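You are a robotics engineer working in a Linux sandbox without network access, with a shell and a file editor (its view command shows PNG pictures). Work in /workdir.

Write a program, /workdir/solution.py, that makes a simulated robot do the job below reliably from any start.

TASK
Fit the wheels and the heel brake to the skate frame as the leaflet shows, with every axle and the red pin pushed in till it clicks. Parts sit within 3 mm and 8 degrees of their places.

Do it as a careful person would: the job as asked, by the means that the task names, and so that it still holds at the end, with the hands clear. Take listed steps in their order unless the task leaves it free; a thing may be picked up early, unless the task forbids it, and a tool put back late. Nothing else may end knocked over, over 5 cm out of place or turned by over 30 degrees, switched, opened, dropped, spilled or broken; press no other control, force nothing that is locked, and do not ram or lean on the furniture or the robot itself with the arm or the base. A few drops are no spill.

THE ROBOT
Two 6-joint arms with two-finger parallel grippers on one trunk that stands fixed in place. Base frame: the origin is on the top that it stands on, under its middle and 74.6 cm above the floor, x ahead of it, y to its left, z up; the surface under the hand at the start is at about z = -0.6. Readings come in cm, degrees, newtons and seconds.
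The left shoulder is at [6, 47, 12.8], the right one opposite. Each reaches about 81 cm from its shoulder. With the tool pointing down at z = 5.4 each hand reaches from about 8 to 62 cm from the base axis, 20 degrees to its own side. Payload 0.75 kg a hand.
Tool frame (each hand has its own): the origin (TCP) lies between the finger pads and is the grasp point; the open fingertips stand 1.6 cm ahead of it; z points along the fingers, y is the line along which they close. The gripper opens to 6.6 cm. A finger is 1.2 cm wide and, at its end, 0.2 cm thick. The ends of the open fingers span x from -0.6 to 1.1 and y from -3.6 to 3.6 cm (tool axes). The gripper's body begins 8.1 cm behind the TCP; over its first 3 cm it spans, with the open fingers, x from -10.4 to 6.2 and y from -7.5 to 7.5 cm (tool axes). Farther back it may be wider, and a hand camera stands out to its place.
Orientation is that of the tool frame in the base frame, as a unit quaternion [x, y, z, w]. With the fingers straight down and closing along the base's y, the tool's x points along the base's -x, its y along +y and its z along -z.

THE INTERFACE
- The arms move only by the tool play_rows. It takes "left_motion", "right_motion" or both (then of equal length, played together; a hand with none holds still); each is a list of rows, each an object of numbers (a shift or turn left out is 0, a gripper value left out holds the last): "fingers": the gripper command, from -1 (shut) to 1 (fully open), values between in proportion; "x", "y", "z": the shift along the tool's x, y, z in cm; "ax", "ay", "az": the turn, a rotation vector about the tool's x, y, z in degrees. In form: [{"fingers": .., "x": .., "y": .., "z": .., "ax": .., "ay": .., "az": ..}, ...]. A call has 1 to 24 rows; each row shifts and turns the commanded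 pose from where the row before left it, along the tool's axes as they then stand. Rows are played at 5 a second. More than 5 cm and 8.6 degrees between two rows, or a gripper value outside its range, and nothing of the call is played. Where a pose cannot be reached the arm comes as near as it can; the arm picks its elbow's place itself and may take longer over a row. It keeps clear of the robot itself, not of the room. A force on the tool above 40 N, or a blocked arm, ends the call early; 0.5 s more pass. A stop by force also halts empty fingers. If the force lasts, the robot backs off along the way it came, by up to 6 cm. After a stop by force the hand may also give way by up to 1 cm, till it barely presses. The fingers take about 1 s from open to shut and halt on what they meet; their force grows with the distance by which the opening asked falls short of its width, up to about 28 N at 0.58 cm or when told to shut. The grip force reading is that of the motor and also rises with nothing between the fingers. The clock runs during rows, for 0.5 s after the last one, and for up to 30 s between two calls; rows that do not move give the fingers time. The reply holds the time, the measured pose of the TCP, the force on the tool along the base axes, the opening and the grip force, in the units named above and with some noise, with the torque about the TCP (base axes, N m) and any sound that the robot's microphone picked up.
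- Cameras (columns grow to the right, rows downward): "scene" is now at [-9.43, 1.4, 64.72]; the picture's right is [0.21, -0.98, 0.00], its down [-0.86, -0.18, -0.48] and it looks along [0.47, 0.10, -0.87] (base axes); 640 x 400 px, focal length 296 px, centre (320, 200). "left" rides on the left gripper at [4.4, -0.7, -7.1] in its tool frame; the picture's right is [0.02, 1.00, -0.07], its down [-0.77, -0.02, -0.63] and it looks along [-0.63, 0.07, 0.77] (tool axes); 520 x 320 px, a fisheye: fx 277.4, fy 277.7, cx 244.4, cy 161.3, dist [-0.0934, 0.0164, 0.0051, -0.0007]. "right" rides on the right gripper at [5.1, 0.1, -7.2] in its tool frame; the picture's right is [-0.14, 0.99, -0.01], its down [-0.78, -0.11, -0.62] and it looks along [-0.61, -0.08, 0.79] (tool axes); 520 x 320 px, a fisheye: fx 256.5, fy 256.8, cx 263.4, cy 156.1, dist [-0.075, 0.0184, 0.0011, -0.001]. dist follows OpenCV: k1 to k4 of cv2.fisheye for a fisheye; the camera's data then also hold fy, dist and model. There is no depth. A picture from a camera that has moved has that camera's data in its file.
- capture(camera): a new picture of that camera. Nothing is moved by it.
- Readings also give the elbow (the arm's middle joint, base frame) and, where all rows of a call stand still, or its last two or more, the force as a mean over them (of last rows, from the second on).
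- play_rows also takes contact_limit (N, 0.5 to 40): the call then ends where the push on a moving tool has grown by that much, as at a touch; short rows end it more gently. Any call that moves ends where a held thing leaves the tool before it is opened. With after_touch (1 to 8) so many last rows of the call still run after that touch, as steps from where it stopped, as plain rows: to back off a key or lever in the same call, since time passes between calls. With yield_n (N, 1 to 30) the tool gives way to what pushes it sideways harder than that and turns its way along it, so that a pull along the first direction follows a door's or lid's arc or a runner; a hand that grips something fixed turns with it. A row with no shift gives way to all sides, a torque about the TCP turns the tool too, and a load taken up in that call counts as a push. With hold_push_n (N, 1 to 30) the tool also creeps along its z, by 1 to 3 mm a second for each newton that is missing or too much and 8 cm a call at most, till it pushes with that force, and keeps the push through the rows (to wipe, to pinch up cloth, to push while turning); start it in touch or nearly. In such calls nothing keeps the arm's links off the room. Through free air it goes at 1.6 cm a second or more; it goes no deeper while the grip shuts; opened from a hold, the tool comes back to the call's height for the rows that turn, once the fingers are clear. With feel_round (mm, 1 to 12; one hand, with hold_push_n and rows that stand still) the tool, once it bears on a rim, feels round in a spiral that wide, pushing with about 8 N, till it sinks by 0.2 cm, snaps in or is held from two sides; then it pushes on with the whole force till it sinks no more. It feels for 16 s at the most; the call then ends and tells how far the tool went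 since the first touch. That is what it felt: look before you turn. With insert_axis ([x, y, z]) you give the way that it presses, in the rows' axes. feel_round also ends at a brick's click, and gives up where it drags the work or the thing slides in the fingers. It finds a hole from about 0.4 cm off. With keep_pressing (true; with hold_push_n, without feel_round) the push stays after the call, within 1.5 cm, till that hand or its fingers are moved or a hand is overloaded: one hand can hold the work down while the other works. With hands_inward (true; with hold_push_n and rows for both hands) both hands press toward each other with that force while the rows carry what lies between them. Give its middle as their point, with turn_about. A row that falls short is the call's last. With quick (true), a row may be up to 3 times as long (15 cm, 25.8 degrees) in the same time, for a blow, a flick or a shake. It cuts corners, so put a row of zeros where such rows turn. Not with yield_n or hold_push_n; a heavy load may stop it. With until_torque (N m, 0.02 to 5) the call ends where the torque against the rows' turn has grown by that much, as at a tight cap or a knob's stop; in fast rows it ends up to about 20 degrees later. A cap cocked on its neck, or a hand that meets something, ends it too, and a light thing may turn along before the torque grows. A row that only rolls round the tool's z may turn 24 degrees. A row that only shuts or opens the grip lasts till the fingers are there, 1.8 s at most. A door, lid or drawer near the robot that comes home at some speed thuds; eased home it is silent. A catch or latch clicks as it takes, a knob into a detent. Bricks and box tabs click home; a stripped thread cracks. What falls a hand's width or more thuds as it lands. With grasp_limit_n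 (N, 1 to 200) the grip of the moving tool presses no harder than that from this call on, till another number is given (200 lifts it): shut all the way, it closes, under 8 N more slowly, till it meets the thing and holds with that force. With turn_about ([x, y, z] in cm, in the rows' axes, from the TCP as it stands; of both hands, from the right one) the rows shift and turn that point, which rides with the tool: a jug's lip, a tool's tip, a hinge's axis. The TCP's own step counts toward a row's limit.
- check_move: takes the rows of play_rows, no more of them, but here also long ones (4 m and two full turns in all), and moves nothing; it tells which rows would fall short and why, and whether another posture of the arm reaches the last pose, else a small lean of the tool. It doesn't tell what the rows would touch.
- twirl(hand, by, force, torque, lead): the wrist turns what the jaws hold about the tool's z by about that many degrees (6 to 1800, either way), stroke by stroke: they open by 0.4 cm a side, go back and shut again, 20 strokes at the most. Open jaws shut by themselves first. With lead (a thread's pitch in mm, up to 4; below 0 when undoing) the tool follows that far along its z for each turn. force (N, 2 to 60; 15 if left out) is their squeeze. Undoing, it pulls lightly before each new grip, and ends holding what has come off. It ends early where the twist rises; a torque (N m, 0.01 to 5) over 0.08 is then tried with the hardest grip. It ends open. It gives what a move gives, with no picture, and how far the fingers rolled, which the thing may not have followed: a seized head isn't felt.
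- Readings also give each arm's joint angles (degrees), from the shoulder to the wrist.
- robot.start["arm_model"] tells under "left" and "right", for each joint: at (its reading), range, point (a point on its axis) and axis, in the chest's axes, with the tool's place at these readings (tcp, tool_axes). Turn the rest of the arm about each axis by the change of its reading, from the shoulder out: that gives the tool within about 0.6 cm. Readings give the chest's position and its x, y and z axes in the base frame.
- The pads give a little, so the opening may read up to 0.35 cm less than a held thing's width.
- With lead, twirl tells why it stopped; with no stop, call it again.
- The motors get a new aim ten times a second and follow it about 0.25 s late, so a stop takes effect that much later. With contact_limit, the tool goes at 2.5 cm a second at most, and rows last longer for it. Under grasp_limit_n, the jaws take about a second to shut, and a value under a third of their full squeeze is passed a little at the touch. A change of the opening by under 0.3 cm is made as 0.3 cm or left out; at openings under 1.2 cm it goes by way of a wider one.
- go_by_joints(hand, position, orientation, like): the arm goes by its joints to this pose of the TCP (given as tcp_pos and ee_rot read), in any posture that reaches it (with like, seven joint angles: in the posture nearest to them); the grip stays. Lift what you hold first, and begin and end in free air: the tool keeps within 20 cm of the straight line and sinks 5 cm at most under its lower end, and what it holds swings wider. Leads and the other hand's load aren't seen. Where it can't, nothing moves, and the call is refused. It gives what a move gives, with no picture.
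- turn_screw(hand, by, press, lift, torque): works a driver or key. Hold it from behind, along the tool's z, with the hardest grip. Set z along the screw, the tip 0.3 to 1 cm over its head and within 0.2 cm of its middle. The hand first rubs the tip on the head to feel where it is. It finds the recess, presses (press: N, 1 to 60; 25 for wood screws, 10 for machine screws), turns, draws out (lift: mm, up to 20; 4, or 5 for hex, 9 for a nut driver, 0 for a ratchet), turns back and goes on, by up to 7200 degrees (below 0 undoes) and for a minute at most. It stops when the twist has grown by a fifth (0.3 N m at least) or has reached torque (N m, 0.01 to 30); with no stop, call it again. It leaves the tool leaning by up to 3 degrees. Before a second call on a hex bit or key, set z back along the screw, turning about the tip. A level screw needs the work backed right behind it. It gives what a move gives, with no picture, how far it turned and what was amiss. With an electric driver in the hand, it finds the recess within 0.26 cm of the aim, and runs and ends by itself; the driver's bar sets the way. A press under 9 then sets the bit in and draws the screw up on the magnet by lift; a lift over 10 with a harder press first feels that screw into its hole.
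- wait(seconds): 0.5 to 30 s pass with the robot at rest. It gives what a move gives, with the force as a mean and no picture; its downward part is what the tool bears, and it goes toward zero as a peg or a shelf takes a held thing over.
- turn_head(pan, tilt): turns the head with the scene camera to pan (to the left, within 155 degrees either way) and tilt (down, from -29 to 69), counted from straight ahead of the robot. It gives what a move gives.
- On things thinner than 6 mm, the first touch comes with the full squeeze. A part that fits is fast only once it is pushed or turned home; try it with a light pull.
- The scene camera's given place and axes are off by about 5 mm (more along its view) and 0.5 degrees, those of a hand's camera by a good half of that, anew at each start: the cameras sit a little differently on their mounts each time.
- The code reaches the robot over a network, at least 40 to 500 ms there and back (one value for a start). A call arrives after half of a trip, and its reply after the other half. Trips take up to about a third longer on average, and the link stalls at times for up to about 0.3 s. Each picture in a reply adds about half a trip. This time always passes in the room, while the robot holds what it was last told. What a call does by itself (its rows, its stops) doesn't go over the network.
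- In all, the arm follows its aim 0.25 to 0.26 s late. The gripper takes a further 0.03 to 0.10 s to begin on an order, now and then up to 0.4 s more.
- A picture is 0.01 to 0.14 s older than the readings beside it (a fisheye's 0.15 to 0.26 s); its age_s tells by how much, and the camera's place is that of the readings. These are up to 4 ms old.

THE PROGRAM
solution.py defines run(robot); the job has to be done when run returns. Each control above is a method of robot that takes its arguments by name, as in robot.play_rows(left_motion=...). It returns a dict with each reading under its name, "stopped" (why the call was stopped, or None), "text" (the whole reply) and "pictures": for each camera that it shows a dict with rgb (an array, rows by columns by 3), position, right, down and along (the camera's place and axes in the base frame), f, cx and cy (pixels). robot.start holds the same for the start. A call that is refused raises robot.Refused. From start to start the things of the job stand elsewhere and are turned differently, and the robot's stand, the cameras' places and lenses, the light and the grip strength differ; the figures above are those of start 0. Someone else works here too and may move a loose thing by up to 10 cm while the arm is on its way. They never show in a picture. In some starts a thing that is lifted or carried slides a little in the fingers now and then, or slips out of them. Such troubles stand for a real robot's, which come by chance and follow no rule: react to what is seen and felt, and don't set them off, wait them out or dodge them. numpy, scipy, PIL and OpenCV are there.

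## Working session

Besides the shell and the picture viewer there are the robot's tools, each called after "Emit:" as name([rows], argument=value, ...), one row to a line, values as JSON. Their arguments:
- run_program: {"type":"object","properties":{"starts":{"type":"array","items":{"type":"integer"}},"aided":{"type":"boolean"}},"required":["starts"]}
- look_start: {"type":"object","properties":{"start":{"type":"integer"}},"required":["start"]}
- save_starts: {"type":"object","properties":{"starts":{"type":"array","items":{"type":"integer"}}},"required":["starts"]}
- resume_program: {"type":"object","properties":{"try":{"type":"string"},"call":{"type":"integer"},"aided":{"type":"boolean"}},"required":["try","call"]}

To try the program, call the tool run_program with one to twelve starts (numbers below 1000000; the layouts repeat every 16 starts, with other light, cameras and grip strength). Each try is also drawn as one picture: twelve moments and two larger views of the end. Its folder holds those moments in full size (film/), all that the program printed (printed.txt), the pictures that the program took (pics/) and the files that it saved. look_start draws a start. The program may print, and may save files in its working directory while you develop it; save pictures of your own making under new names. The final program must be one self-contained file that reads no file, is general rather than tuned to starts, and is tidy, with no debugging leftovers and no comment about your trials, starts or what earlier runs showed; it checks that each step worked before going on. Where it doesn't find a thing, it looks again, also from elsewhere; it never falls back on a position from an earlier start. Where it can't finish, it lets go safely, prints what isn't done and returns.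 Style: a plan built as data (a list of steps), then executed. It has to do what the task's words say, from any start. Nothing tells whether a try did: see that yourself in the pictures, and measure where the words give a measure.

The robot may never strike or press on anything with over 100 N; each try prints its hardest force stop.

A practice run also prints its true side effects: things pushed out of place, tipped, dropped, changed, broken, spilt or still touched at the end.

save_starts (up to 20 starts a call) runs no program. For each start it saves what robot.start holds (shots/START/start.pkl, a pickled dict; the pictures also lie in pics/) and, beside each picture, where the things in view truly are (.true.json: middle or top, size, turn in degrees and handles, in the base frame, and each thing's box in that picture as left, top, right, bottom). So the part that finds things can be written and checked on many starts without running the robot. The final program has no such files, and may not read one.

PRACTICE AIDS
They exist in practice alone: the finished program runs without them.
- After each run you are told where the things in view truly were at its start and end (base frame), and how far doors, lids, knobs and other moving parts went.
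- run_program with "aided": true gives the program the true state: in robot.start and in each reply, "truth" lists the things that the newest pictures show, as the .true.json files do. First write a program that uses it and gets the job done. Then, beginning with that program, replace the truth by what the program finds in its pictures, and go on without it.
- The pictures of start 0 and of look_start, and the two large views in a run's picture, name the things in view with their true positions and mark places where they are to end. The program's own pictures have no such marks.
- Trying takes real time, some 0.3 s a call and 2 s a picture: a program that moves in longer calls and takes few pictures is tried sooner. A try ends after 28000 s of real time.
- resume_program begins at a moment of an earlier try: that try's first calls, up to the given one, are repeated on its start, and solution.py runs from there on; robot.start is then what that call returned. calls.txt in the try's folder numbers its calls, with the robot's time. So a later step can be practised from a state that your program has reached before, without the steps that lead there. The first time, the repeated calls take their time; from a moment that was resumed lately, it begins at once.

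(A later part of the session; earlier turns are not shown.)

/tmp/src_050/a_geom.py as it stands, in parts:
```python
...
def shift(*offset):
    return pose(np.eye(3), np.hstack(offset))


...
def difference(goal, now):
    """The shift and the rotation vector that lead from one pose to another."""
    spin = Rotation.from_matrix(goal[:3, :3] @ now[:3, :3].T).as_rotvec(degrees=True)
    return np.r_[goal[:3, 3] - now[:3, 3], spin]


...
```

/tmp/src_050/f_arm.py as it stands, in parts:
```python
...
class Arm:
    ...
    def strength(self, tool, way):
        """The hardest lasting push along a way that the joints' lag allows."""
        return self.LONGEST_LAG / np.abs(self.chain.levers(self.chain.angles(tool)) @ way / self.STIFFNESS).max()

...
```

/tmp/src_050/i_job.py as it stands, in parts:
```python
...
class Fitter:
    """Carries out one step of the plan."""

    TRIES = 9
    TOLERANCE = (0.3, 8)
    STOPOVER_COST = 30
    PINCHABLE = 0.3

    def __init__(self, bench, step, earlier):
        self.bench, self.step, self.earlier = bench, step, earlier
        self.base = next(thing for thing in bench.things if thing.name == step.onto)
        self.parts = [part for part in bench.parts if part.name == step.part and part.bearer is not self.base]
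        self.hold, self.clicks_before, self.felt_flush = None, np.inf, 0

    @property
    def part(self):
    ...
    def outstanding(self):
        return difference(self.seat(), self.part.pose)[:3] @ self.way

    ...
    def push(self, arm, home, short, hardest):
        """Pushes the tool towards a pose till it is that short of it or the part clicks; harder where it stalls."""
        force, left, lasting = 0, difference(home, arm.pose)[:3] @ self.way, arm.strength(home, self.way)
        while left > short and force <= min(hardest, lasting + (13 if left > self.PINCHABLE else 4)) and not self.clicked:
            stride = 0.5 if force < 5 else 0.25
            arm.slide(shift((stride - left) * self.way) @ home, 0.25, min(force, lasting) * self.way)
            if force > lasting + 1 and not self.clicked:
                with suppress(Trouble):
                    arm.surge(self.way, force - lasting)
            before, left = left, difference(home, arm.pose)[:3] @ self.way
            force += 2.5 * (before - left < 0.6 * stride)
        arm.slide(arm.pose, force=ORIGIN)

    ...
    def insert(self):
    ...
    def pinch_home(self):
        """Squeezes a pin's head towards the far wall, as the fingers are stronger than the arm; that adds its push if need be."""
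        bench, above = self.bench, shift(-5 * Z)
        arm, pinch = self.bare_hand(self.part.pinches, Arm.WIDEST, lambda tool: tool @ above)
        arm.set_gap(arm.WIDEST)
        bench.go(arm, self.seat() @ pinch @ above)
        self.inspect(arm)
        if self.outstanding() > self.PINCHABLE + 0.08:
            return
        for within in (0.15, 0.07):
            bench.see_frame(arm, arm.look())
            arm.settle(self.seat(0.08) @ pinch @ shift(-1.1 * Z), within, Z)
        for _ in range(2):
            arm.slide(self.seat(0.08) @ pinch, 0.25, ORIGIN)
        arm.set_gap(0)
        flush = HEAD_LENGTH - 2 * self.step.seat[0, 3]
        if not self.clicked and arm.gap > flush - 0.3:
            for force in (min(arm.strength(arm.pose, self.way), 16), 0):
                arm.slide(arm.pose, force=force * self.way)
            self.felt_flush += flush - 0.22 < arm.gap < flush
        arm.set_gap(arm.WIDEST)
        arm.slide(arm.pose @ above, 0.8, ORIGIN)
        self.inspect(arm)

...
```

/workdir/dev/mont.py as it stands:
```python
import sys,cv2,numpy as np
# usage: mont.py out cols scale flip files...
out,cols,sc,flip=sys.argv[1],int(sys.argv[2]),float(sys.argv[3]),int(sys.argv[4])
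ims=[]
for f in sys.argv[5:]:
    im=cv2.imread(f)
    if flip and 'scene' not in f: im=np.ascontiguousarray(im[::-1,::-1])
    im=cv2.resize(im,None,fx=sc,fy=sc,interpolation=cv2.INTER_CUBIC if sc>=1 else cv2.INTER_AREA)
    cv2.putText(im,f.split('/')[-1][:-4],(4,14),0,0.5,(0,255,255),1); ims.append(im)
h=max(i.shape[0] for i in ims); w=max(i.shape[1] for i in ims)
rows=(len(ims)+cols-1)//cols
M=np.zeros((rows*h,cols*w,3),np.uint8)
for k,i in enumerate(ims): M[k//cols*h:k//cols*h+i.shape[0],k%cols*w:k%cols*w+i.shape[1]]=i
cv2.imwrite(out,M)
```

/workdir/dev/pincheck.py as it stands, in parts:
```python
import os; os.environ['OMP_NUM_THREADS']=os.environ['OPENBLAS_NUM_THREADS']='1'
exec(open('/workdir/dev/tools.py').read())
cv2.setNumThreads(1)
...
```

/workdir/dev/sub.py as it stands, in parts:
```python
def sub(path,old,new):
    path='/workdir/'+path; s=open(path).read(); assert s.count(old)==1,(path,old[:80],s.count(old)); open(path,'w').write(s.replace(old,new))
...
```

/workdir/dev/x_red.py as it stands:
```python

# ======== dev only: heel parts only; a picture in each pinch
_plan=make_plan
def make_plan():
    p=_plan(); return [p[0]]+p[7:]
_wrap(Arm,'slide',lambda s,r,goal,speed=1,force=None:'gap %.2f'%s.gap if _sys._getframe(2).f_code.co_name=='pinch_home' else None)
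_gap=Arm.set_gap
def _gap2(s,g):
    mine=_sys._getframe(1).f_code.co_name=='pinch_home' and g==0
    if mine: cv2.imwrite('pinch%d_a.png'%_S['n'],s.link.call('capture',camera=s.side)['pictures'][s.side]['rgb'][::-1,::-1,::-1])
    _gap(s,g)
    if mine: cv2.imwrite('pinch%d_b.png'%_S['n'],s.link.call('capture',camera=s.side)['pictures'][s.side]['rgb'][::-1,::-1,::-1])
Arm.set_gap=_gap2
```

Emit:
run_program(starts=[438,423,433,443], aided=true)

```text
start 438: the program ran to its end; ended at 602 s after 290 calls; force stops 0; side effects: none; picture: runs/051_start438/film.png
truly, at the start (base frame, cm): white wheel middle [26.9, 46.1, 4.1], turned 74.0 degrees; orange wheel middle [20.3, 47.9, 4.3], turned 74.0 degrees; orange wheel middle [29.3, 54.9, 4.3], turned 74.0 degrees; white wheel middle [22.8, 56.8, 4.1], turned 74.0 degrees; brake holder middle [38.5, -11.3, 1.8], turned -66.0 degrees; brake pad middle [31.1, -7.3, 1.8], turned -88.0 degrees; gold axle middle [23.8, -14.1, 1.9], turned -87.0 degrees; gold axle middle [24.0, -18.1, 1.9], turned -87.0 degrees; gold axle middle [24.2, -22.1, 1.9], turned -87.0 degrees; black axle middle [24.8, -26.1, 1.9], turned -87.0 degrees; red pin middle [25.0, -30.1, 1.8], turned -87.0 degrees; skate leaflet middle [55.9, 7.7, 13.2], turned -81.0 degrees; axle rest middle [24.0, -22.1, 1.0], turned -87.0 degrees; wheel rack middle [24.9, 51.5, 1.2], turned -106.0 degrees
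truly, at the end (base frame, cm): white wheel middle [27.6, 46.1, 4.1], turned 73.0 degrees; orange wheel middle [21.1, 48.1, 4.3], turned 73.0 degrees; orange wheel middle [30.3, 54.8, 4.3], turned 73.0 degrees; white wheel middle [26.5, 5.8, 6.5], turned -88.0 degrees; brake holder middle [26.6, 1.9, 6.4], turned -87.0 degrees; brake pad middle [26.7, -0.7, 8.0], turned -88.0 degrees; gold axle middle [23.8, -14.5, 1.9], turned -88.0 degrees; gold axle middle [24.0, -18.4, 1.9], turned -88.0 degrees; gold axle middle [24.1, -22.4, 1.9], turned -88.0 degrees; black axle middle [25.7, 5.7, 6.5], turned -88.0 degrees; red pin middle [26.0, -0.8, 7.2], turned -87.0 degrees; wheel rack middle [25.8, 51.5, 1.2], turned -107.0 degrees; axle rest middle [23.9, -22.5, 1.0], turned -88.0 degrees
Done: white wheel into place 4
Done: brake holder onto the heel
Done: black axle through the holder and wheel 4
Done: brake pad into the holder
Done: red pin through the holder and the pad

start 423: the program ran to its end; ended at 1090 s after 529 calls; force stops 0; side effects: none; picture: runs/051_start423/film.png
truly, at the start (base frame, cm): white wheel middle [51.6, 31.7, 4.1], turned 95.0 degrees; orange wheel middle [44.8, 31.0, 4.3], turned 95.0 degrees; orange wheel middle [50.8, 40.8, 4.3], turned 95.0 degrees; white wheel middle [44.0, 40.3, 4.1], turned 95.0 degrees; brake holder middle [40.8, -13.5, 1.8], turned -130.0 degrees; brake pad middle [36.8, -27.4, 1.8], turned -142.0 degrees; gold axle middle [18.4, -13.8, 1.9], turned -127.0 degrees; gold axle middle [16.0, -17.0, 1.9], turned -127.0 degrees; gold axle middle [13.5, -20.2, 1.9], turned -127.0 degrees; black axle middle [11.4, -23.6, 1.9], turned -127.0 degrees; red pin middle [9.0, -26.8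, 1.8], turned -127.0 degrees; axle rest middle [13.3, -20.0, 1.0], turned -127.0 degrees; wheel rack middle [47.8, 36.0, 1.2], turned -85.0 degrees; skate leaflet middle [63.0, 2.9, 13.2], turned -97.0 degrees
truly, at the end (base frame, cm): white wheel middle [33.1, -0.2, 6.5], turned 82.0 degrees; orange wheel middle [44.8, 31.0, 4.3], turned 95.0 degrees; orange wheel middle [50.8, 40.8, 4.3], turned 95.0 degrees; white wheel middle [44.0, 40.3, 4.1], turned 95.0 degrees; brake holder middle [32.5, -4.0, 6.3], turned -99.0 degrees; brake pad middle [32.0, -6.7, 8.0], turned -99.0 degrees; gold axle middle [18.4, -13.9, 1.9], turned -128.0 degrees; gold axle middle [15.9, -17.1, 1.9], turned -128.0 degrees; gold axle middle [13.5, -20.3, 1.9], turned -128.0 degrees; black axle middle [32.4, -0.1, 6.5], turned -98.0 degrees; red pin middle [31.1, -6.5, 7.2], turned -100.0 degrees; wheel rack middle [47.8, 36.0, 1.2], turned -85.0 degrees; axle rest middle [13.3, -20.2, 1.0], turned -127.0 degrees
Done: white wheel into place 4
brake holder onto the heel: the brake holder is not where it was; trying again
Done: brake holder onto the heel
Done: black axle through the holder and wheel 4
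Done: brake pad into the holder
red pin through the holder and the pad: the red pin hasn't clicked home; trying again
red pin through the holder and the pad: the red pin hasn't clicked home; trying again
red pin through the holder and the pad: the red pin hasn't clicked home; trying again
red pin through the holder and the pad: the red pin hasn't clicked home; trying again
red pin through the holder and the pad: the red pin hasn't clicked home; trying again
red pin through the holder and the pad: the red pin hasn't clicked home; trying again
red pin through the holder and the pad: the red pin hasn't clicked home; trying again
red pin through the holder and the pad: the red pin hasn't clicked home; trying again
Stopped: the red pin hasn't clicked home. Not done: red pin through the holder and the pad

start 433: the program ran to its end; ended at 468 s after 247 calls; force stops 0; side effects: none; picture: runs/051_start433/film.png
truly, at the start (base frame, cm): white wheel middle [34.8, 31.4, 3.3], turned 58.0 degrees; orange wheel middle [29.0, 35.0, 3.6], turned 58.0 degrees; orange wheel middle [39.7, 39.2, 3.6], turned -122.0 degrees; white wheel middle [33.9, 42.8, 3.3], turned 58.0 degrees; brake holder middle [36.0, -21.9, 1.0], turned -100.0 degrees; brake pad middle [47.1, -17.1, 1.1], turned -69.0 degrees; gold axle middle [24.4, -21.0, 1.2], turned -118.0 degrees; gold axle middle [22.5, -24.6, 1.2], turned -118.0 degrees; gold axle middle [20.6, -28.1, 1.2], turned -118.0 degrees; black axle middle [19.0, -31.8, 1.2], turned -118.0 degrees; red pin middle [17.2, -35.3, 1.1], turned -118.0 degrees; axle rest middle [20.4, -28.0, 0.2], turned -118.0 degrees; skate leaflet middle [60.2, 7.9, 12.4], turned -81.0 degrees; wheel rack middle [34.4, 37.1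, 0.5], turned -122.0 degrees
truly, at the end (base frame, cm): white wheel middle [34.8, 31.4, 3.3], turned 58.0 degrees; orange wheel middle [29.0, 35.0, 3.6], turned 58.0 degrees; orange wheel middle [39.6, 39.2, 3.6], turned -122.0 degrees; white wheel middle [34.2, -3.4, 5.8], turned -98.0 degrees; brake holder middle [33.6, -7.2, 5.6], turned -98.0 degrees; brake pad middle [33.2, -9.9, 7.3], turned -98.0 degrees; gold axle middle [24.3, -21.1, 1.2], turned -118.0 degrees; gold axle middle [22.5, -24.6, 1.2], turned -118.0 degrees; gold axle middle [20.6, -28.2, 1.2], turned -118.0 degrees; black axle middle [33.4, -3.3, 5.8], turned -99.0 degrees; red pin middle [32.5, -9.7, 6.5], turned -98.0 degrees; wheel rack middle [34.3, 37.2, 0.5], turned -122.0 degrees; axle rest middle [20.3, -28.1, 0.2], turned -118.0 degrees
Done: white wheel into place 4
Done: brake holder onto the heel
Done: black axle through the holder and wheel 4
Done: brake pad into the holder
Done: red pin through the holder and the pad

start 443: the program ran to its end; ended at 524 s after 285 calls; force stops 0; side effects: none; picture: runs/051_start443/film.png
truly, at the start (base frame, cm): white wheel middle [27.3, 44.0, 3.2], turned 101.0 degrees; orange wheel middle [20.7, 42.6, 3.4], turned 101.0 degrees; orange wheel middle [25.6, 53.0, 3.4], turned 101.0 degrees; white wheel middle [18.9, 51.7, 3.2], turned 101.0 degrees; brake holder middle [37.8, -21.2, 0.9], turned -113.0 degrees; brake pad middle [61.2, -12.5, 0.9], turned -109.0 degrees; gold axle middle [16.3, -3.0, 1.0], turned -47.0 degrees; gold axle middle [19.0, -5.9, 1.0], turned -47.0 degrees; gold axle middle [21.7, -8.8, 1.0], turned -47.0 degrees; black axle middle [24.7, -11.5, 1.0], turned -47.0 degrees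; red pin middle [27.5, -14.4, 0.9], turned -47.0 degrees; axle rest middle [21.6, -9.0, 0.1], turned -47.0 degrees; skate leaflet middle [52.1, 13.0, 12.3], turned -91.0 degrees; wheel rack middle [23.1, 47.9, 0.3], turned -79.0 degrees
truly, at the end (base frame, cm): white wheel middle [33.8, 4.3, 5.6], turned 94.0 degrees; orange wheel middle [22.5, 43.0, 3.4], turned 103.0 degrees; orange wheel middle [27.1, 53.5, 3.4], turned 104.0 degrees; white wheel middle [20.4, 52.0, 3.2], turned 103.0 degrees; brake holder middle [34.1, 0.4, 5.4], turned -85.0 degrees; brake pad middle [34.3, -2.3, 7.1], turned -85.0 degrees; gold axle middle [16.3, -3.0, 1.0], turned -47.0 degrees; gold axle middle [19.0, -6.0, 1.0], turned -47.0 degrees; gold axle middle [21.8, -8.9, 1.0], turned -47.0 degrees; black axle middle [33.1, 4.2, 5.6], turned -86.0 degrees; red pin middle [33.6, -2.4, 6.3], turned -85.0 degrees; wheel rack middle [24.8, 48.3, 0.3], turned -77.0 degrees
Done: white wheel into place 4
Done: brake holder onto the heel
Done: black axle through the holder and wheel 4
Done: brake pad into the holder
red pin through the holder and the pad: the red pin hasn't clicked home; trying again
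Done: red pin through the holder and the pad
```

```bash
cd /workdir && python dev/pinches.py '051*'; ls runs/051*/pinch*
```

```text
== 051_start423 black axle 
  PRESS <heard: snap> see -0.17
== 051_start423 red pin th 
  PRESS see -1.97 
  PRESS see -0.27 PINCH see -0.40 
  PRESS see -0.72 
  PRESS see -0.38 PINCH see -0.41 
  PRESS see -0.36 PINCH see -0.36 shut 4.52 29N see -0.41 
  PRESS see -0.54 PINCH see -0.35 shut 4.52 29N see -0.46 
  PRESS see -0.53 PINCH see -0.37 shut 4.52 29N see -0.38 
  PRESS see -0.53 PINCH see -0.33 shut 4.52 29N see -0.35 
  PRESS see -0.34 PINCH see -0.31 shut 4.52 29N see -0.36
== 051_start433 black axle 
  PRESS <heard: snap> see -0.14
== 051_start433 red pin th 
  PRESS see -0.23 PINCH see -0.20 <heard: snap> shut 6.12 33N see -0.06
== 051_start438 black axle 
  PRESS <heard: snap> see 0.05
== 051_start438 red pin th 
  PRESS see -0.19 PINCH see -0.19 <heard: snap> shut 6.11 33N see -0.09
== 051_start443 black axle 
  PRESS see -0.10 PINCH see -0.13 <heard: snap> shut 6.13 30N see -0.01
== 051_start443 red pin th 
  PRESS see -0.80 
  PRESS <heard: snap> see -0.12
runs/051_start423/pinch375_a.png
runs/051_start423/pinch377_b.png
runs/051_start423/pinch410_a.png
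runs/051_start423/pinch412_b.png
runs/051_start423/pinch448_a.png
runs/051_start423/pinch450_b.png
runs/051_start423/pinch483_a.png
runs/051_start423/pinch485_b.png
runs/051_start423/pinch520_a.png
runs/051_start423/pinch522_b.png
runs/051_start433/pinch240_a.png
runs/051_start433/pinch242_b.png
runs/051_start438/pinch283_a.png
runs/051_start438/pinch285_b.png
runs/051_start443/pinch169_a.png
runs/051_start443/pinch171_b.png
```

```bash
cd /workdir && python dev/mont.py /tmp/a.png 3 1 0 runs/051_start423/pinch375_a.png runs/051_start423/pinch520_a.png runs/051_start438/pinch283_a.png runs/051_start423/pinch377_b.png runs/051_start423/pinch522_b.png runs/051_start438/pinch285_b.png; awk '/======== red pin/{f=1} f' runs/051_start423/trace.txt | awk '/let_go/{f=1} f' | egrep -v 'fit#|agreed|travel|slide: gap' | cut -c1-110 | awk '$1<=385' 
```

```text
 232   let_go []
 234     slide: miss 0.02 0.02 0.06 force 0 read [-0.17, -0.47, -4.09]
 235     slide: miss 0.03 0.00 0.10 force 0 read [0.43, -0.29, -4.36]
 237   inspect: at -2.31 0.05 -0.05 -0.03 0.00 -0.84 est-true -0.21 0.29 0.07 yaw -0.5 tilt 90/90
 237   press_home []
 240    set_gap: 0.00 -> 0.00 (23 N)
 241    settle: miss 0.07 -0.08 -0.10 0.01 0.04 -0.40
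 242      slide: miss -0.06 -0.05 0.04 force 0 read [-0.46, 0.89, -3.04]
 243      slide: miss -0.49 0.03 0.07 force 0 read [-3.71, -7.27, -0.33]
 244      slide: miss -0.45 0.01 0.02 force 2 read [-5.76, -5.41, 0.15]
 245      slide: miss -0.22 -0.03 -0.03 force 5 read [-8.44, -6.21, -0.17]
 246      slide: miss -0.24 0.05 -0.06 force 8 read [-9.58, -0.72, 0.54]
 247      slide: miss -0.23 0.03 -0.06 force 10 read [-13.07, -3.45, -0.9]
 248      slide: miss -0.21 -0.04 -0.03 force 13 read [-14.17, 0.45, 0.58]
 249      slide: miss -0.19 -0.03 -0.09 force 14 read [-16.53, -0.45, 0.65]
 250      slide: miss -0.22 -0.11 -0.10 force 14 read [-17.0, -4.21, -0.17]
 251     surge: +3 read [-15.89, -2.51, 0.59]
 252      slide: miss -0.26 -0.08 -0.14 force 14 read [-16.75, -2.53, 0.18]
 253     surge: +6 read [-18.58, -3.68, 0.63]
 254      slide: miss -0.26 -0.05 -0.18 force 14 read [-15.67, 4.14, -3.15]
 255     surge: +8 read [-15.28, 6.23, -0.82]
 256      slide: miss -0.26 -0.16 -0.11 force 14 read [-18.04, -5.92, -0.54]
 257     surge: +11 read [-18.19, 0.25, -0.52]
 258      slide: miss -0.07 0.05 -0.08 force 0 read [-0.39, 2.18, -1.08]
 258    push: left 1.92 strength 14
 259     slide: miss 0.04 -0.01 0.07 force 0 read [1.79, 8.37, -1.17]
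 260      slide: miss -0.05 -0.10 0.04 force 0 read [0.72, 0.63, -3.31]
 262    inspect: at -1.97 -0.00 -0.15 0.04 -1.44 -0.09 est-true -0.20 0.30 0.10 yaw 0.2 tilt 91/89
 262   back_off []
 264     slide: miss 0.02 -0.13 0.02 force 0 read [0.29, -0.83, -4.47]
 264   press_home []
 267    set_gap: 0.00 -> 0.00 (23 N)
 268    settle: miss 0.02 0.06 -0.03 -0.09 -0.27 0.44
 269      slide: miss -0.04 -0.03 -0.05 force 0 read [-1.77, -6.59, -0.34]
 270      slide: miss -0.50 0.07 -0.08 force 0 read [-2.96, -4.03, -1.18]
 271      slide: miss -0.43 0.12 -0.03 force 3 read [-5.24, -1.35, -0.75]
 272      slide: miss -0.22 0.01 -0.06 force 5 read [-4.56, 9.13, -1.39]
 273      slide: miss -0.24 -0.11 -0.19 force 8 read [-8.66, 2.26, 2.61]
 274      slide: miss -0.24 -0.13 -0.19 force 10 read [-12.46, -1.8, -0.52]
 275      slide: miss -0.25 -0.01 -0.28 force 13 read [-17.17, -6.03, -0.53]
 276      slide: miss -0.23 -0.07 -0.23 force 14 read [-13.86, 11.14, -1.04]
 277      slide: miss -0.23 -0.12 -0.30 force 14 read [-17.86, -5.64, 0.01]
 278     surge: +3 read [-17.43, -2.11, 0.68]
 279      slide: miss -0.28 -0.07 -0.18 force 14 read [-14.3, 5.26, -2.7]
 280     surge: +6 read [-16.46, 4.34, -2.38]
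 281      slide: miss -0.25 -0.06 -0.16 force 14 read [-15.99, 1.15, -2.02]
 282     surge: +8 read [-15.68, 0.34, -2.53]
 283      slide: miss -0.24 -0.14 -0.20 force 14 read [-16.71, -1.24, -2.14]
 284     surge: +11 read [-15.81, 1.14, -2.04]
 285      slide: miss -0.24 -0.15 -0.16 force 14 read [-17.31, -4.5, 0.31]
 286     surge: +11 read [-16.15, 0.83, 0.42]
 287      slide: miss -0.22 -0.07 -0.06 force 14 read [-14.75, 6.44, -2.32]
 288     surge: +11 read [-17.8, -0.37, -0.94]
 289      slide: miss -0.27 0.14 -0.04 force 14 read [-16.1, 4.07, 3.02]
 290     surge: +11 read [-15.39, -0.23, -1.57]
 291      slide: miss -0.24 -0.52 -0.47 force 14 read [-17.6, -0.92, -3.59]
 292     surge: +11 read [-15.75, 2.64, -0.5]
 293      slide: miss -0.11 0.04 -0.12 force 0 read [0.89, 5.5, 0.44]
 293    push: left 0.40 strength 14
 294     slide: miss 0.07 -0.14 -0.04 force 0 read [2.05, 7.54, -0.92]
 295      slide: miss -0.03 -0.08 0.06 force 0 read [0.54, -1.59, -3.83]
 297    inspect: at -0.27 0.00 -0.12 0.02 -0.69 -0.24 est-true -0.01 0.26 0.01 yaw 0.1 tilt 89/90
 297   pinch_home []
 300    inspect: at -0.40 0.01 0.02 0.02 0.25 -0.31 est-true -0.15 0.26 0.12 yaw 0.0 tilt 89/91
 300   back_off []
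 302     slide: miss -0.13 -0.05 -0.21 force 0 read [-0.14, -0.7, -3.95]
 302   press_home []
 305    set_gap: 0.00 -> 0.00 (21 N)
 306    settle: miss -0.02 0.01 0.02 0.05 0.08 -0.01
 307      slide: miss -0.05 0.01 -0.04 force 0 read [-2.25, -6.25, 0.2]
 308      slide: miss -0.47 0.15 -0.07 force 0 read [-3.17, -2.49, -0.11]
 309      slide: miss -0.43 0.10 -0.04 force 3 read [-2.53, 8.34, -0.9]
 310      slide: miss -0.22 -0.13 -0.04 force 5 read [-5.73, 4.62, -1.25]
 311      slide: miss -0.23 -0.05 -0.11 force 8 read [-10.75, -6.02, 0.47]
 312      slide: miss -0.24 -0.04 -0.07 force 10 read [-12.6, -2.69, -1.27]
 313      slide: miss -0.24 -0.04 -0.10 force 13 read [-15.86, -4.93, -0.24]
 314      slide: miss -0.25 -0.10 -0.11 force 14 read [-17.17, -2.77, 0.25]
 315      slide: miss -0.24 0.00 -0.05 force 14 read [-17.22, -2.94, -0.1]
 316     surge: +3 read [-18.29, -2.73, 0.64]
 317      slide: miss -0.06 0.17 -0.12 force 0 read [0.8, 5.31, 0.48]
 317    push: left 0.35 strength 14
 318     slide: miss 0.01 -0.00 -0.08 force 0 read [2.66, 8.35, -1.5]
 319      slide: miss -0.05 -0.04 -0.05 force 0 read [0.7, 0.27, -4.14]
 321    inspect: at -0.72 -0.00 0.01 0.00 -0.02 0.05 est-true -0.58 0.24 0.12 yaw -0.7 tilt 91/90
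 321   back_off []
 323     slide: miss -0.01 -0.12 -0.15 force 0 read [0.02, -0.57, -4.03]
 323   press_home []
 326    set_gap: 0.00 -> 0.00 (23 N)
 327    settle: miss -0.03 -0.03 -0.10 -0.35 0.02 0.06
 328      slide: miss -0.01 -0.05 -0.09 force 0 read [-0.59, 0.05, -3.49]
 329      slide: miss -0.14 -0.00 -0.06 force 0 read [-2.94, -7.38, -0.5]
 330      slide: miss -0.52 0.07 -0.07 force 0 read [-0.74, 5.69, -1.35]
 331      slide: miss -0.44 0.12 -0.08 force 3 read [-6.67, -5.45, -0.94]
 332      slide: miss -0.23 0.01 -0.05 force 5 read [-4.55, 9.43, -0.8]
 333      slide: miss -0.23 -0.04 -0.05 force 8 read [-9.86, 0.02, 2.4]
 334      slide: miss -0.24 0.00 -0.04 force 10 read [-13.99, -5.32, -0.3]
 335      slide: miss -0.24 0.01 -0.08 force 13 read [-15.47, -1.54, 0.67]
 336      slide: miss -0.23 -0.04 -0.21 force 14 read [-14.13, 3.93, 1.97]
 337      slide: miss -0.22 -0.12 -0.20 force 14 read [-16.73, -3.9, 0.14]
 338     surge: +3 read [-16.49, -0.26, 0.2]
 339      slide: miss -0.10 0.15 -0.04 force 0 read [0.63, 5.33, 0.25]
 339    push: left 0.34 strength 14
 340     slide: miss 0.03 -0.03 -0.08 force 0 read [2.35, 8.29, -1.42]
 341      slide: miss 0.06 -0.10 -0.19 force 0 read [0.11, -0.73, -4.06]
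 343    inspect: at -0.38 -0.03 -0.14 0.03 -1.31 0.11 est-true -0.24 0.20 0.00 yaw -0.6 tilt 91/89
 343   pinch_home []
 346    inspect: at -0.41 -0.03 -0.03 0.00 0.13 0.33 est-true -0.28 0.21 0.07 yaw -0.4 tilt 91/90
 346   back_off []
 348     slide: miss -0.24 -0.14 -0.31 force 0 read [-0.53, -0.33, -4.05]
 348   press_home []
 351    set_gap: 0.00 -> 0.00 (23 N)
 352    settle: miss 0.10 -0.05 -0.04 0.25 -0.28 -0.40
 353      slide: miss -0.10 0.01 0.04 force 0 read [-3.36, -7.78, -0.48]
 354      slide: miss -0.47 0.07 -0.03 force 0 read [-4.12, -6.4, -0.08]
 355      slide: miss -0.45 0.20 -0.04 force 2 read [-7.14, -7.27, -0.64]
 356      slide: miss -0.24 -0.01 -0.08 force 5 read [-4.44, 9.57, -0.87]
 357      slide: miss -0.22 -0.06 -0.09 force 8 read [-11.05, -2.57, 0.06]
 358      slide: miss -0.25 -0.04 -0.04 force 10 read [-14.14, -5.92, -0.41]
 359      slide: miss -0.25 0.06 -0.06 force 12 read [-16.17, -3.4, 0.98]
 360      slide: miss -0.22 -0.09 -0.14 force 14 read [-16.62, 3.34, 0.82]
 361      slide: miss -0.25 -0.04 -0.13 force 14 read [-17.26, -5.7, -0.17]
 362     surge: +3 read [-18.14, -3.69, 0.51]
 363      slide: miss -0.07 0.02 -0.02 force 0 read [-0.38, 1.64, -0.03]
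 363    push: left 0.35 strength 14
 364     slide: miss 0.12 -0.05 -0.05 force 0 read [2.39, 7.99, -1.39]
 365      slide: miss 0.05 -0.12 -0.10 force 0 read [0.52, -0.86, -4.3]
 367    inspect: at -0.36 -0.02 -0.14 0.02 -1.51 0.27 est-true -0.24 0.21 0.00 yaw -0.5 tilt 91/89
 367   pinch_home []
 370    inspect: at -0.36 -0.03 -0.02 0.01 -0.09 0.32 est-true -0.24 0.20 0.09 yaw -0.4 tilt 91/90
 372    settle: miss 0.05 -0.01 0.05 0.00 -0.13 -0.12
 373    settle: miss 0.03 -0.00 0.05 -0.08 -0.23 -0.21
 374     slide: miss -0.12 -0.01 0.36 force 0 read [-1.64, -0.23, 6.89]
 375     slide: miss -0.13 0.01 0.35 force 0 read [-2.44, -3.62, 7.38]
 377    set_gap: 0.00 -> 4.52 (29 N)
 380     slide: miss -0.16 -0.03 -0.26 force 0 read [-0.19, -0.73, -3.99]
 381    inspect: at -0.41 -0.02 0.03 -0.01 -0.28 -0.54 est-true -0.18 0.20 0.14 yaw -0.3 tilt 91/90
 381   back_off []
 383     slide: miss -0.01 -0.06 -0.20 force 0 read [0.78, 0.05, -3.59]
 383   press_home []
```

View /tmp/a.png

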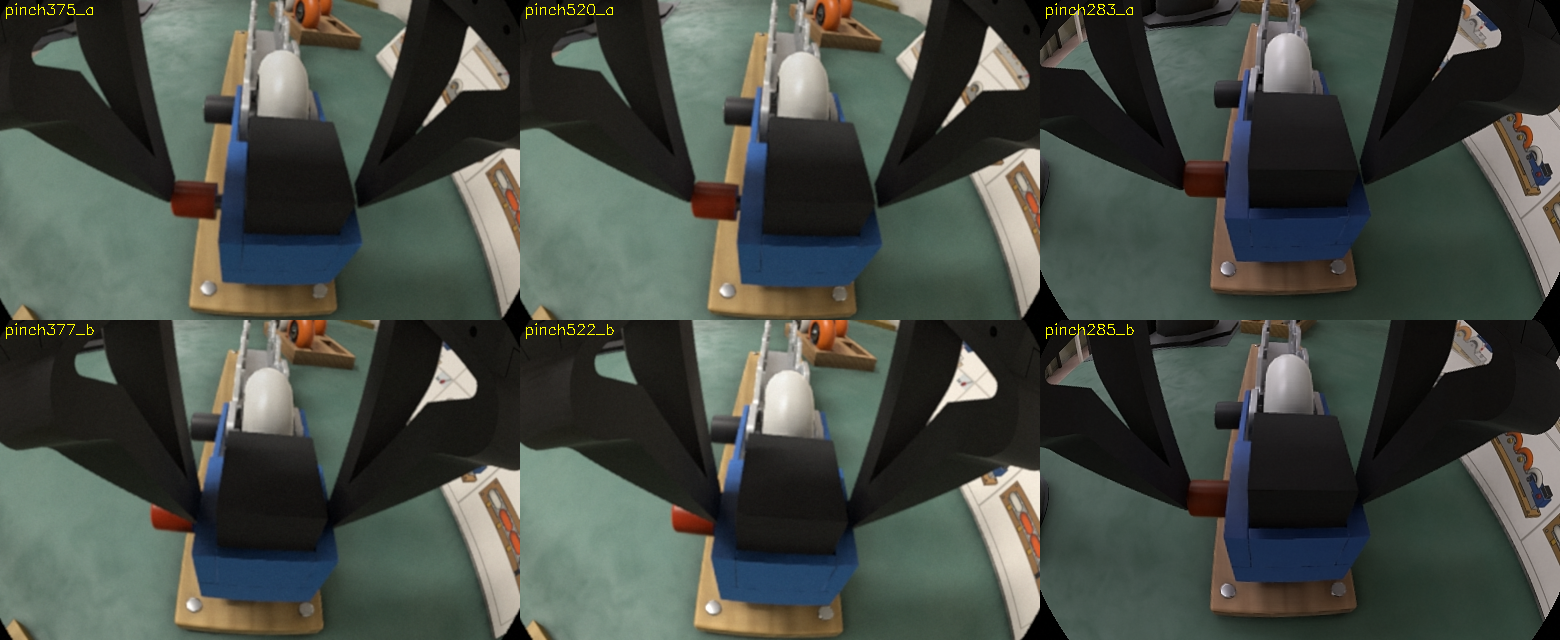

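```bash
cd /workdir && python - <<'E'
import sys; sys.path.insert(0,'/workdir/dev')
from sub import sub
p='src/i_job.py'
sub(p,'''        """Pushes the tool towards a pose till it is that short of it or the part clicks; harder where it stalls."""
        force, left, lasting = 0, difference(home, arm.pose)[:3] @ self.way, arm.strength(home, self.way)
        while left > short and force <= min(hardest, lasting + (13 if left > self.PINCHABLE else 4)) and not self.clicked:
''','''        """Pushes the tool towards a pose till it is that short of it or the part clicks; harder where it stalls.

        A last stiff bit is left to a pinch, unless that has been tried.
        """
        force, left, lasting = 0, difference(home, arm.pose)[:3] @ self.way, arm.strength(home, self.way)
        while left > short and force <= min(hardest, lasting + (13 if left > 0.17 or self.pinched else 4)) and not self.clicked:
''')
sub(p,'''        self.hold, self.clicks_before, self.felt_flush = None, np.inf, 0
''','''        self.hold, self.clicks_before, self.pinched, self.felt_flush = None, np.inf, False, 0
''')
sub(p,'''        bench, above = self.bench, shift(-5 * Z)
''','''        bench, above, self.pinched = self.bench, shift(-5 * Z), True
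''')
sub(p,'self.outstanding() > self.PINCHABLE + 0.08:','self.outstanding() > self.PINCHABLE:')
sub(p,'PINCHABLE = 0.3\n','PINCHABLE = 0.35\n')
sub(p,'TRIES = 9\n','TRIES = 12\n')
E
dev/build.sh dev/x_red.py; grep -n "pinched\|PINCHABLE" src/i_job.py
```

```text
141:    PINCHABLE = 0.35
147:        self.hold, self.clicks_before, self.pinched, self.felt_flush = None, np.inf, False, 0
288:        while left > short and force <= min(hardest, lasting + (13 if left > 0.17 or self.pinched else 4)) and not self.clicked:
353:        bench, above, self.pinched = self.bench, shift(-5 * Z), True
358:        if self.outstanding() > self.PINCHABLE:
441:                    if not self.clicked and self.outstanding() < 2 * self.PINCHABLE:
```

Emit:
run_program(starts=[423,438,433,443,426,417], aided=true)

```text
start 423: the program ran to its end; ended at 607 s after 288 calls; force stops 0; side effects: none; picture: runs/052_start423/film.png
truly, at the start (base frame, cm): white wheel middle [51.6, 31.7, 4.1], turned 95.0 degrees; orange wheel middle [44.8, 31.0, 4.3], turned 95.0 degrees; orange wheel middle [50.8, 40.8, 4.3], turned 95.0 degrees; white wheel middle [44.0, 40.3, 4.1], turned 95.0 degrees; brake holder middle [40.8, -13.5, 1.8], turned -130.0 degrees; brake pad middle [36.8, -27.4, 1.8], turned -142.0 degrees; gold axle middle [18.4, -13.8, 1.9], turned -127.0 degrees; gold axle middle [16.0, -17.0, 1.9], turned -127.0 degrees; gold axle middle [13.5, -20.2, 1.9], turned -127.0 degrees; black axle middle [11.4, -23.6, 1.9], turned -127.0 degrees; red pin middle [9.0, -26.8, 1.8], turned -127.0 degrees; axle rest middle [13.3, -20.0, 1.0], turned -127.0 degrees; wheel rack middle [47.8, 36.0, 1.2], turned -85.0 degrees; skate leaflet middle [63.0, 2.9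, 13.2], turned -97.0 degrees
truly, at the end (base frame, cm): white wheel middle [33.1, -0.2, 6.5], turned 82.0 degrees; orange wheel middle [44.7, 31.0, 4.3], turned 95.0 degrees; orange wheel middle [50.7, 40.8, 4.3], turned 95.0 degrees; white wheel middle [44.0, 40.3, 4.1], turned 95.0 degrees; brake holder middle [32.5, -4.1, 6.3], turned -98.0 degrees; brake pad middle [32.2, -6.8, 8.0], turned -98.0 degrees; gold axle middle [18.3, -13.9, 1.9], turned -127.0 degrees; gold axle middle [15.9, -17.1, 1.9], turned -127.0 degrees; gold axle middle [13.5, -20.3, 1.9], turned -127.0 degrees; black axle middle [32.4, -0.1, 6.5], turned -98.0 degrees; red pin middle [31.3, -6.6, 7.2], turned -98.0 degrees; wheel rack middle [47.7, 36.0, 1.2], turned -85.0 degrees; axle rest middle [13.3, -20.2, 1.0], turned -127.0 degrees
Done: white wheel into place 4
Done: brake holder onto the heel
Done: black axle through the holder and wheel 4
Done: brake pad into the holder
red pin through the holder and the pad: the red pin hasn't clicked home; trying again
Done: red pin through the holder and the pad

start 438: the program ran to its end; ended at 544 s after 260 calls; force stops 0; side effects: none; picture: runs/052_start438/film.png
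truly, at the start (base frame, cm): white wheel middle [26.9, 46.1, 4.1], turned 74.0 degrees; orange wheel middle [20.3, 47.9, 4.3], turned 74.0 degrees; orange wheel middle [29.3, 54.9, 4.3], turned 74.0 degrees; white wheel middle [22.8, 56.8, 4.1], turned 74.0 degrees; brake holder middle [38.5, -11.3, 1.8], turned -66.0 degrees; brake pad middle [31.1, -7.3, 1.8], turned -88.0 degrees; gold axle middle [23.8, -14.1, 1.9], turned -87.0 degrees; gold axle middle [24.0, -18.1, 1.9], turned -87.0 degrees; gold axle middle [24.2, -22.1, 1.9], turned -87.0 degrees; black axle middle [24.8, -26.1, 1.9], turned -87.0 degrees; red pin middle [25.0, -30.1, 1.8], turned -87.0 degrees; skate leaflet middle [55.9, 7.7, 13.2], turned -81.0 degrees; axle rest middle [24.0, -22.1, 1.0], turned -87.0 degrees; wheel rack middle [24.9, 51.5, 1.2], turned -106.0 degrees
truly, at the end (base frame, cm): white wheel middle [27.6, 45.9, 4.1], turned 72.0 degrees; orange wheel middle [21.1, 48.0, 4.3], turned 72.0 degrees; orange wheel middle [30.4, 54.6, 4.3], turned 72.0 degrees; white wheel middle [26.5, 5.7, 6.5], turned -87.0 degrees; brake holder middle [26.6, 1.9, 6.4], turned -87.0 degrees; brake pad middle [26.8, -0.9, 8.0], turned -87.0 degrees; gold axle middle [23.7, -14.3, 1.9], turned -87.0 degrees; gold axle middle [24.0, -18.3, 1.9], turned -87.0 degrees; gold axle middle [24.2, -22.3, 1.9], turned -87.0 degrees; black axle middle [25.7, 5.7, 6.5], turned -88.0 degrees; red pin middle [26.0, -0.9, 7.2], turned -86.0 degrees; wheel rack middle [25.8, 51.4, 1.2], turned -108.0 degrees; axle rest middle [23.9, -22.4, 1.0], turned -87.0 degrees
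Done: white wheel into place 4
Done: brake holder onto the heel
Done: black axle through the holder and wheel 4
Done: brake pad into the holder
Done: red pin through the holder and the pad

start 433: the program ran to its end; ended at 444 s after 233 calls; force stops 0; side effects: none; picture: runs/052_start433/film.png
truly, at the start (base frame, cm): white wheel middle [34.8, 31.4, 3.3], turned 58.0 degrees; orange wheel middle [29.0, 35.0, 3.6], turned 58.0 degrees; orange wheel middle [39.7, 39.2, 3.6], turned -122.0 degrees; white wheel middle [33.9, 42.8, 3.3], turned 58.0 degrees; brake holder middle [36.0, -21.9, 1.0], turned -100.0 degrees; brake pad middle [47.1, -17.1, 1.1], turned -69.0 degrees; gold axle middle [24.4, -21.0, 1.2], turned -118.0 degrees; gold axle middle [22.5, -24.6, 1.2], turned -118.0 degrees; gold axle middle [20.6, -28.1, 1.2], turned -118.0 degrees; black axle middle [19.0, -31.8, 1.2], turned -118.0 degrees; red pin middle [17.2, -35.3, 1.1], turned -118.0 degrees; axle rest middle [20.4, -28.0, 0.2], turned -118.0 degrees; skate leaflet middle [60.2, 7.9, 12.4], turned -81.0 degrees; wheel rack middle [34.4, 37.1, 0.5], turned -122.0 degrees
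truly, at the end (base frame, cm): white wheel middle [34.8, 31.4, 3.3], turned 58.0 degrees; orange wheel middle [29.0, 34.9, 3.6], turned 58.0 degrees; orange wheel middle [39.6, 39.2, 3.6], turned -122.0 degrees; white wheel middle [34.2, -3.4, 5.8], turned -99.0 degrees; brake holder middle [33.6, -7.2, 5.6], turned -98.0 degrees; brake pad middle [33.2, -9.9, 7.3], turned -98.0 degrees; gold axle middle [24.3, -21.3, 1.2], turned -118.0 degrees; gold axle middle [22.4, -24.8, 1.2], turned -118.0 degrees; gold axle middle [20.5, -28.4, 1.2], turned -118.0 degrees; black axle middle [33.4, -3.3, 5.8], turned -99.0 degrees; red pin middle [32.5, -9.8, 6.4], turned -97.0 degrees; wheel rack middle [34.4, 37.2, 0.5], turned -122.0 degrees; axle rest middle [20.2, -28.3, 0.2], turned -118.0 degrees
Done: white wheel into place 4
Done: brake holder onto the heel
Done: black axle through the holder and wheel 4
Done: brake pad into the holder
Done: red pin through the holder and the pad

start 443: the program ran to its end; ended at 552 s after 306 calls; force stops 0; side effects: none; picture: runs/052_start443/film.png
truly, at the start (base frame, cm): white wheel middle [27.3, 44.0, 3.2], turned 101.0 degrees; orange wheel middle [20.7, 42.6, 3.4], turned 101.0 degrees; orange wheel middle [25.6, 53.0, 3.4], turned 101.0 degrees; white wheel middle [18.9, 51.7, 3.2], turned 101.0 degrees; brake holder middle [37.8, -21.2, 0.9], turned -113.0 degrees; brake pad middle [61.2, -12.5, 0.9], turned -109.0 degrees; gold axle middle [16.3, -3.0, 1.0], turned -47.0 degrees; gold axle middle [19.0, -5.9, 1.0], turned -47.0 degrees; gold axle middle [21.7, -8.8, 1.0], turned -47.0 degrees; black axle middle [24.7, -11.5, 1.0], turned -47.0 degrees; red pin middle [27.5,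 -14.4, 0.9], turned -47.0 degrees; axle rest middle [21.6, -9.0, 0.1], turned -47.0 degrees; skate leaflet middle [52.1, 13.0, 12.3], turned -91.0 degrees; wheel rack middle [23.1, 47.9, 0.3], turned -79.0 degrees
truly, at the end (base frame, cm): white wheel middle [33.8, 4.3, 5.6], turned 95.0 degrees; orange wheel middle [22.8, 43.0, 3.4], turned 103.0 degrees; orange wheel middle [27.3, 53.5, 3.4], turned 104.0 degrees; white wheel middle [20.6, 52.0, 3.2], turned 103.0 degrees; brake holder middle [34.1, 0.4, 5.4], turned -85.0 degrees; brake pad middle [34.3, -2.3, 7.1], turned -85.0 degrees; gold axle middle [16.3, -3.0, 1.0], turned -47.0 degrees; gold axle middle [19.0, -6.0, 1.0], turned -47.0 degrees; gold axle middle [21.8, -8.9, 1.0], turned -47.0 degrees; black axle middle [33.1, 4.2, 5.6], turned -86.0 degrees; red pin middle [33.6, -2.3, 6.3], turned -85.0 degrees; wheel rack middle [25.0, 48.4, 0.3], turned -77.0 degrees
Done: white wheel into place 4
Done: brake holder onto the heel
Done: black axle through the holder and wheel 4
Done: brake pad into the holder
red pin through the holder and the pad: the red pin hasn't clicked home; trying again
Done: red pin through the holder and the pad

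start 426: the program ran to its end; ended at 471 s after 238 calls; force stops 0; side effects: none; picture: runs/052_start426/film.png
truly, at the start (base frame, cm): white wheel middle [32.9, 31.2, 3.4], turned 115.0 degrees; orange wheel middle [26.8, 28.3, 3.6], turned 115.0 degrees; orange wheel middle [29.1, 39.5, 3.6], turned 115.0 degrees; white wheel middle [22.9, 36.8, 3.4], turned 115.0 degrees; brake holder middle [39.0, -24.6, 1.0], turned -60.0 degrees; brake pad middle [52.1, -29.2, 1.1], turned -92.0 degrees; gold axle middle [23.5, -22.6, 1.2], turned -85.0 degrees; gold axle middle [23.8, -26.5, 1.2], turned -85.0 degrees; gold axle middle [24.2, -30.5, 1.2], turned -85.0 degrees; black axle middle [24.8, -34.5, 1.2], turned -85.0 degrees; red pin middle [25.2, -38.5, 1.1], turned -85.0 degrees; axle rest middle [23.9, -30.6, 0.2], turned -85.0 degrees; skate leaflet middle [62.9, 3.1, 12.4], turned -65.0 degrees; wheel rack middle [27.9, 34.0, 0.5], turned -65.0 degrees
truly, at the end (base frame, cm): white wheel middle [32.9, 31.2, 3.4], turned 115.0 degrees; orange wheel middle [26.7, 28.3, 3.6], turned 115.0 degrees; orange wheel middle [29.1, 39.5, 3.6], turned 115.0 degrees; white wheel middle [33.3, -10.4, 5.8], turned 100.0 degrees; brake holder middle [34.0, -14.2, 5.6], turned -79.0 degrees; brake pad middle [34.5, -16.8, 7.3], turned -79.0 degrees; gold axle middle [23.5, -22.7, 1.2], turned -86.0 degrees; gold axle middle [23.8, -26.7, 1.2], turned -86.0 degrees; gold axle middle [24.1, -30.7, 1.2], turned -86.0 degrees; black axle middle [32.5, -10.6, 5.8], turned -79.0 degrees; red pin middle [33.7, -17.1, 6.5], turned -78.0 degrees; axle rest middle [23.9, -30.8, 0.2], turned -86.0 degrees; wheel rack middle [27.9, 34.0, 0.5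], turned -65.0 degrees
Done: white wheel into place 4
Done: brake holder onto the heel
Done: black axle through the holder and wheel 4
Done: brake pad into the holder
Done: red pin through the holder and the pad

start 417: the program ran to its end; ended at 507 s after 243 calls; force stops 0; side effects: none; picture: runs/052_start417/film.png
truly, at the start (base frame, cm): white wheel middle [34.8, 31.4, 3.3], turned 58.0 degrees; orange wheel middle [29.0, 35.0, 3.6], turned 58.0 degrees; orange wheel middle [39.7, 39.2, 3.6], turned -122.0 degrees; white wheel middle [33.9, 42.8, 3.3], turned 58.0 degrees; brake holder middle [36.0, -21.9, 1.0], turned -100.0 degrees; brake pad middle [47.1, -17.1, 1.1], turned -69.0 degrees; gold axle middle [24.4, -21.0, 1.2], turned -118.0 degrees; gold axle middle [22.5, -24.6, 1.2], turned -118.0 degrees; gold axle middle [20.6, -28.1, 1.2], turned -118.0 degrees; black axle middle [19.0, -31.8, 1.2], turned -118.0 degrees; red pin middle [17.2, -35.3, 1.1], turned -118.0 degrees; skate leaflet middle [60.2, 7.9, 12.4], turned -81.0 degrees; axle rest middle [20.4, -28.0, 0.2], turned -118.0 degrees; wheel rack middle [34.4, 37.1, 0.5], turned -122.0 degrees
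truly, at the end (base frame, cm): white wheel middle [34.8, 31.4, 3.3], turned 58.0 degrees; orange wheel middle [29.0, 35.0, 3.6], turned 58.0 degrees; orange wheel middle [39.6, 39.2, 3.6], turned -122.0 degrees; white wheel middle [34.2, -3.4, 5.8], turned -99.0 degrees; brake holder middle [33.6, -7.2, 5.6], turned -98.0 degrees; brake pad middle [33.2, -9.9, 7.3], turned -98.0 degrees; gold axle middle [24.3, -21.3, 1.2], turned -118.0 degrees; gold axle middle [22.4, -24.8, 1.2], turned -118.0 degrees; gold axle middle [20.5, -28.3, 1.2], turned -118.0 degrees; black axle middle [33.4, -3.3, 5.8], turned -99.0 degrees; red pin middle [32.5, -9.8, 6.4], turned -97.0 degrees; wheel rack middle [34.4, 37.2, 0.5], turned -122.0 degrees; axle rest middle [20.3, -28.2, 0.2], turned -118.0 degrees
Done: white wheel into place 4
Done: brake holder onto the heel
Done: black axle through the holder and wheel 4
Done: brake pad into the holder
Done: red pin through the holder and the pad
```

```bash
cd /workdir && python dev/pinches.py '052*'; grep -c "surge: +[189]" runs/052*/trace.txt; grep -h "push: left" runs/052*/trace.txt | awk '{printf "%s ", $4}'
```

```text
== 052_start417 black axle 
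  PRESS <heard: snap> see 0.00
== 052_start417 red pin th 
  PRESS <heard: snap> see -0.18
== 052_start423 black axle 
  PRESS <heard: snap> see 0.06
== 052_start423 red pin th 
  PRESS see -1.53 
  PRESS <heard: snap> see -0.19
== 052_start426 black axle 
  PRESS <heard: snap> see -0.00
== 052_start426 red pin th 
  PRESS <heard: snap> see -0.13
== 052_start433 black axle 
  PRESS <heard: snap> see 0.02
== 052_start433 red pin th 
  PRESS <heard: snap> see -0.19
== 052_start438 black axle 
  PRESS <heard: snap> see -0.18
== 052_start438 red pin th 
  PRESS <heard: snap> see -0.07
== 052_start443 black axle 
  PRESS see -0.12 PINCH see -0.13 <heard: snap> shut 6.13 30N see -0.02
== 052_start443 red pin th 
  PRESS see -0.47 PINCH see -0.27 shut 4.49 30N see -0.39 
  PRESS <heard: snap> see -0.11
runs/052_start417/trace.txt:0
runs/052_start423/trace.txt:9
runs/052_start426/trace.txt:0
runs/052_start433/trace.txt:0
runs/052_start438/trace.txt:8
runs/052_start443/trace.txt:1
0.76 0.00 2.12 0.12 0.35 0.04 2.72 1.64 0.18 0.65 0.01 2.11 0.17 0.53 0.02 2.03 0.08 0.73 0.03 2.02 -0.04 0.50 0.15 1.89 -1.57 -0.04 
```

```bash
cd /workdir && python - <<'E'
import sys; sys.path.insert(0,'/workdir/dev')
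from sub import sub
p='src/i_job.py'
sub(p,'''        while left > short and force <= min(hardest, lasting + (13 if left > 0.17 or self.pinched else 4)) and not self.clicked:
''','''        while left > short and force <= hardest and not self.clicked:
            if force > lasting + (13 if left > self.DETENT or self.pinched else 4):
                break
''')
sub(p,'''        A last stiff bit is left to a pinch, unless that has been tried.
''','''        A stiff detent is left to a pinch, unless that has been tried.
''')
sub(p,'''    PINCHABLE = 0.35
''','''    PINCHABLE = 0.35
    DETENT = 0.17
''')
sub(p,'''        """Squeezes a pin's head towards the far wall, as the fingers are stronger than the arm; that adds its push if need be."""
        bench, above, self.pinched = self.bench, shift(-5 * Z), True
''','''        """Squeezes a pin's head towards the far wall, as the fingers are stronger than the arm, which pushes too if need be."""
        bench, above = self.bench, shift(-5 * Z)
        self.pinched = True
''')
E
dev/build.sh final && cp -r src /tmp/src_053 && cp solution.py /tmp/solution_053.py; grep -cE "dev only|truth|pickle" solution.py; awk 'length>131' solution.py | wc -l; diff /tmp/solution_046.py solution.py; md5sum solution.py
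```

```text
0
0
1788c1788
<     TRIES = 9
---
>     TRIES = 12
1791c1791,1792
<     PINCHABLE = 0.3
---
>     PINCHABLE = 0.35
>     DETENT = 0.17
1797c1798
<         self.hold, self.clicks_before = None, np.inf
---
>         self.hold, self.clicks_before, self.pinched, self.felt_flush = None, np.inf, False, 0
1809c1810,1811
<         return self.bench.link.clicks > self.clicks_before
---
>         """A head that stays flush with the wall under the hardest squeezes is past its click, even if that went unheard."""
>         return self.bench.link.clicks > self.clicks_before or self.felt_flush > 3
1932c1934,1937
<         """Pushes the tool towards a pose till it is that short of it or the part clicks; harder where it stalls."""
---
>         """Pushes the tool towards a pose till it is that short of it or the part clicks; harder where it stalls.
> 
>         A stiff detent is left to a pinch, unless that has been tried.
>         """
1934c1939,1941
<         while left > short and force <= min(hardest, lasting + (13 if left > self.PINCHABLE else 4)) and not self.clicked:
---
>         while left > short and force <= hardest and not self.clicked:
>             if force > lasting + (13 if left > self.DETENT or self.pinched else 4):
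>                 break
1998,2001c2005
<         """Squeezes a pin's head towards the far wall, as the fingers are stronger than an arm that reaches across.
< 
<         A head that they feel flush with the near wall is past its click.
<         """
---
>         """Squeezes a pin's head towards the far wall, as the fingers are stronger than the arm, which pushes too if need be."""
2002a2007
>         self.pinched = True
2005a2011,2013
>         self.inspect(arm)
>         if self.outstanding() > self.PINCHABLE:
>             return
2012,2013c2020,2024
<         if -0.22 < arm.gap - HEAD_LENGTH + 2 * self.step.seat[0, 3] < 0.01:
<             self.clicks_before = -np.inf
---
>         flush = HEAD_LENGTH - 2 * self.step.seat[0, 3]
>         if not self.clicked and arm.gap > flush - 0.3:
>             for force in (min(arm.strength(arm.pose, self.way), 16), 0):
>                 arm.slide(arm.pose, force=force * self.way)
>             self.felt_flush += flush - 0.22 < arm.gap < flush
2084c2095
<                     if not self.clicked and self.outstanding() < self.PINCHABLE:
---
>                     if not self.clicked and self.outstanding() < 2 * self.PINCHABLE:
7bb628af05ea45fb09af41b8cebc374b  solution.py
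```

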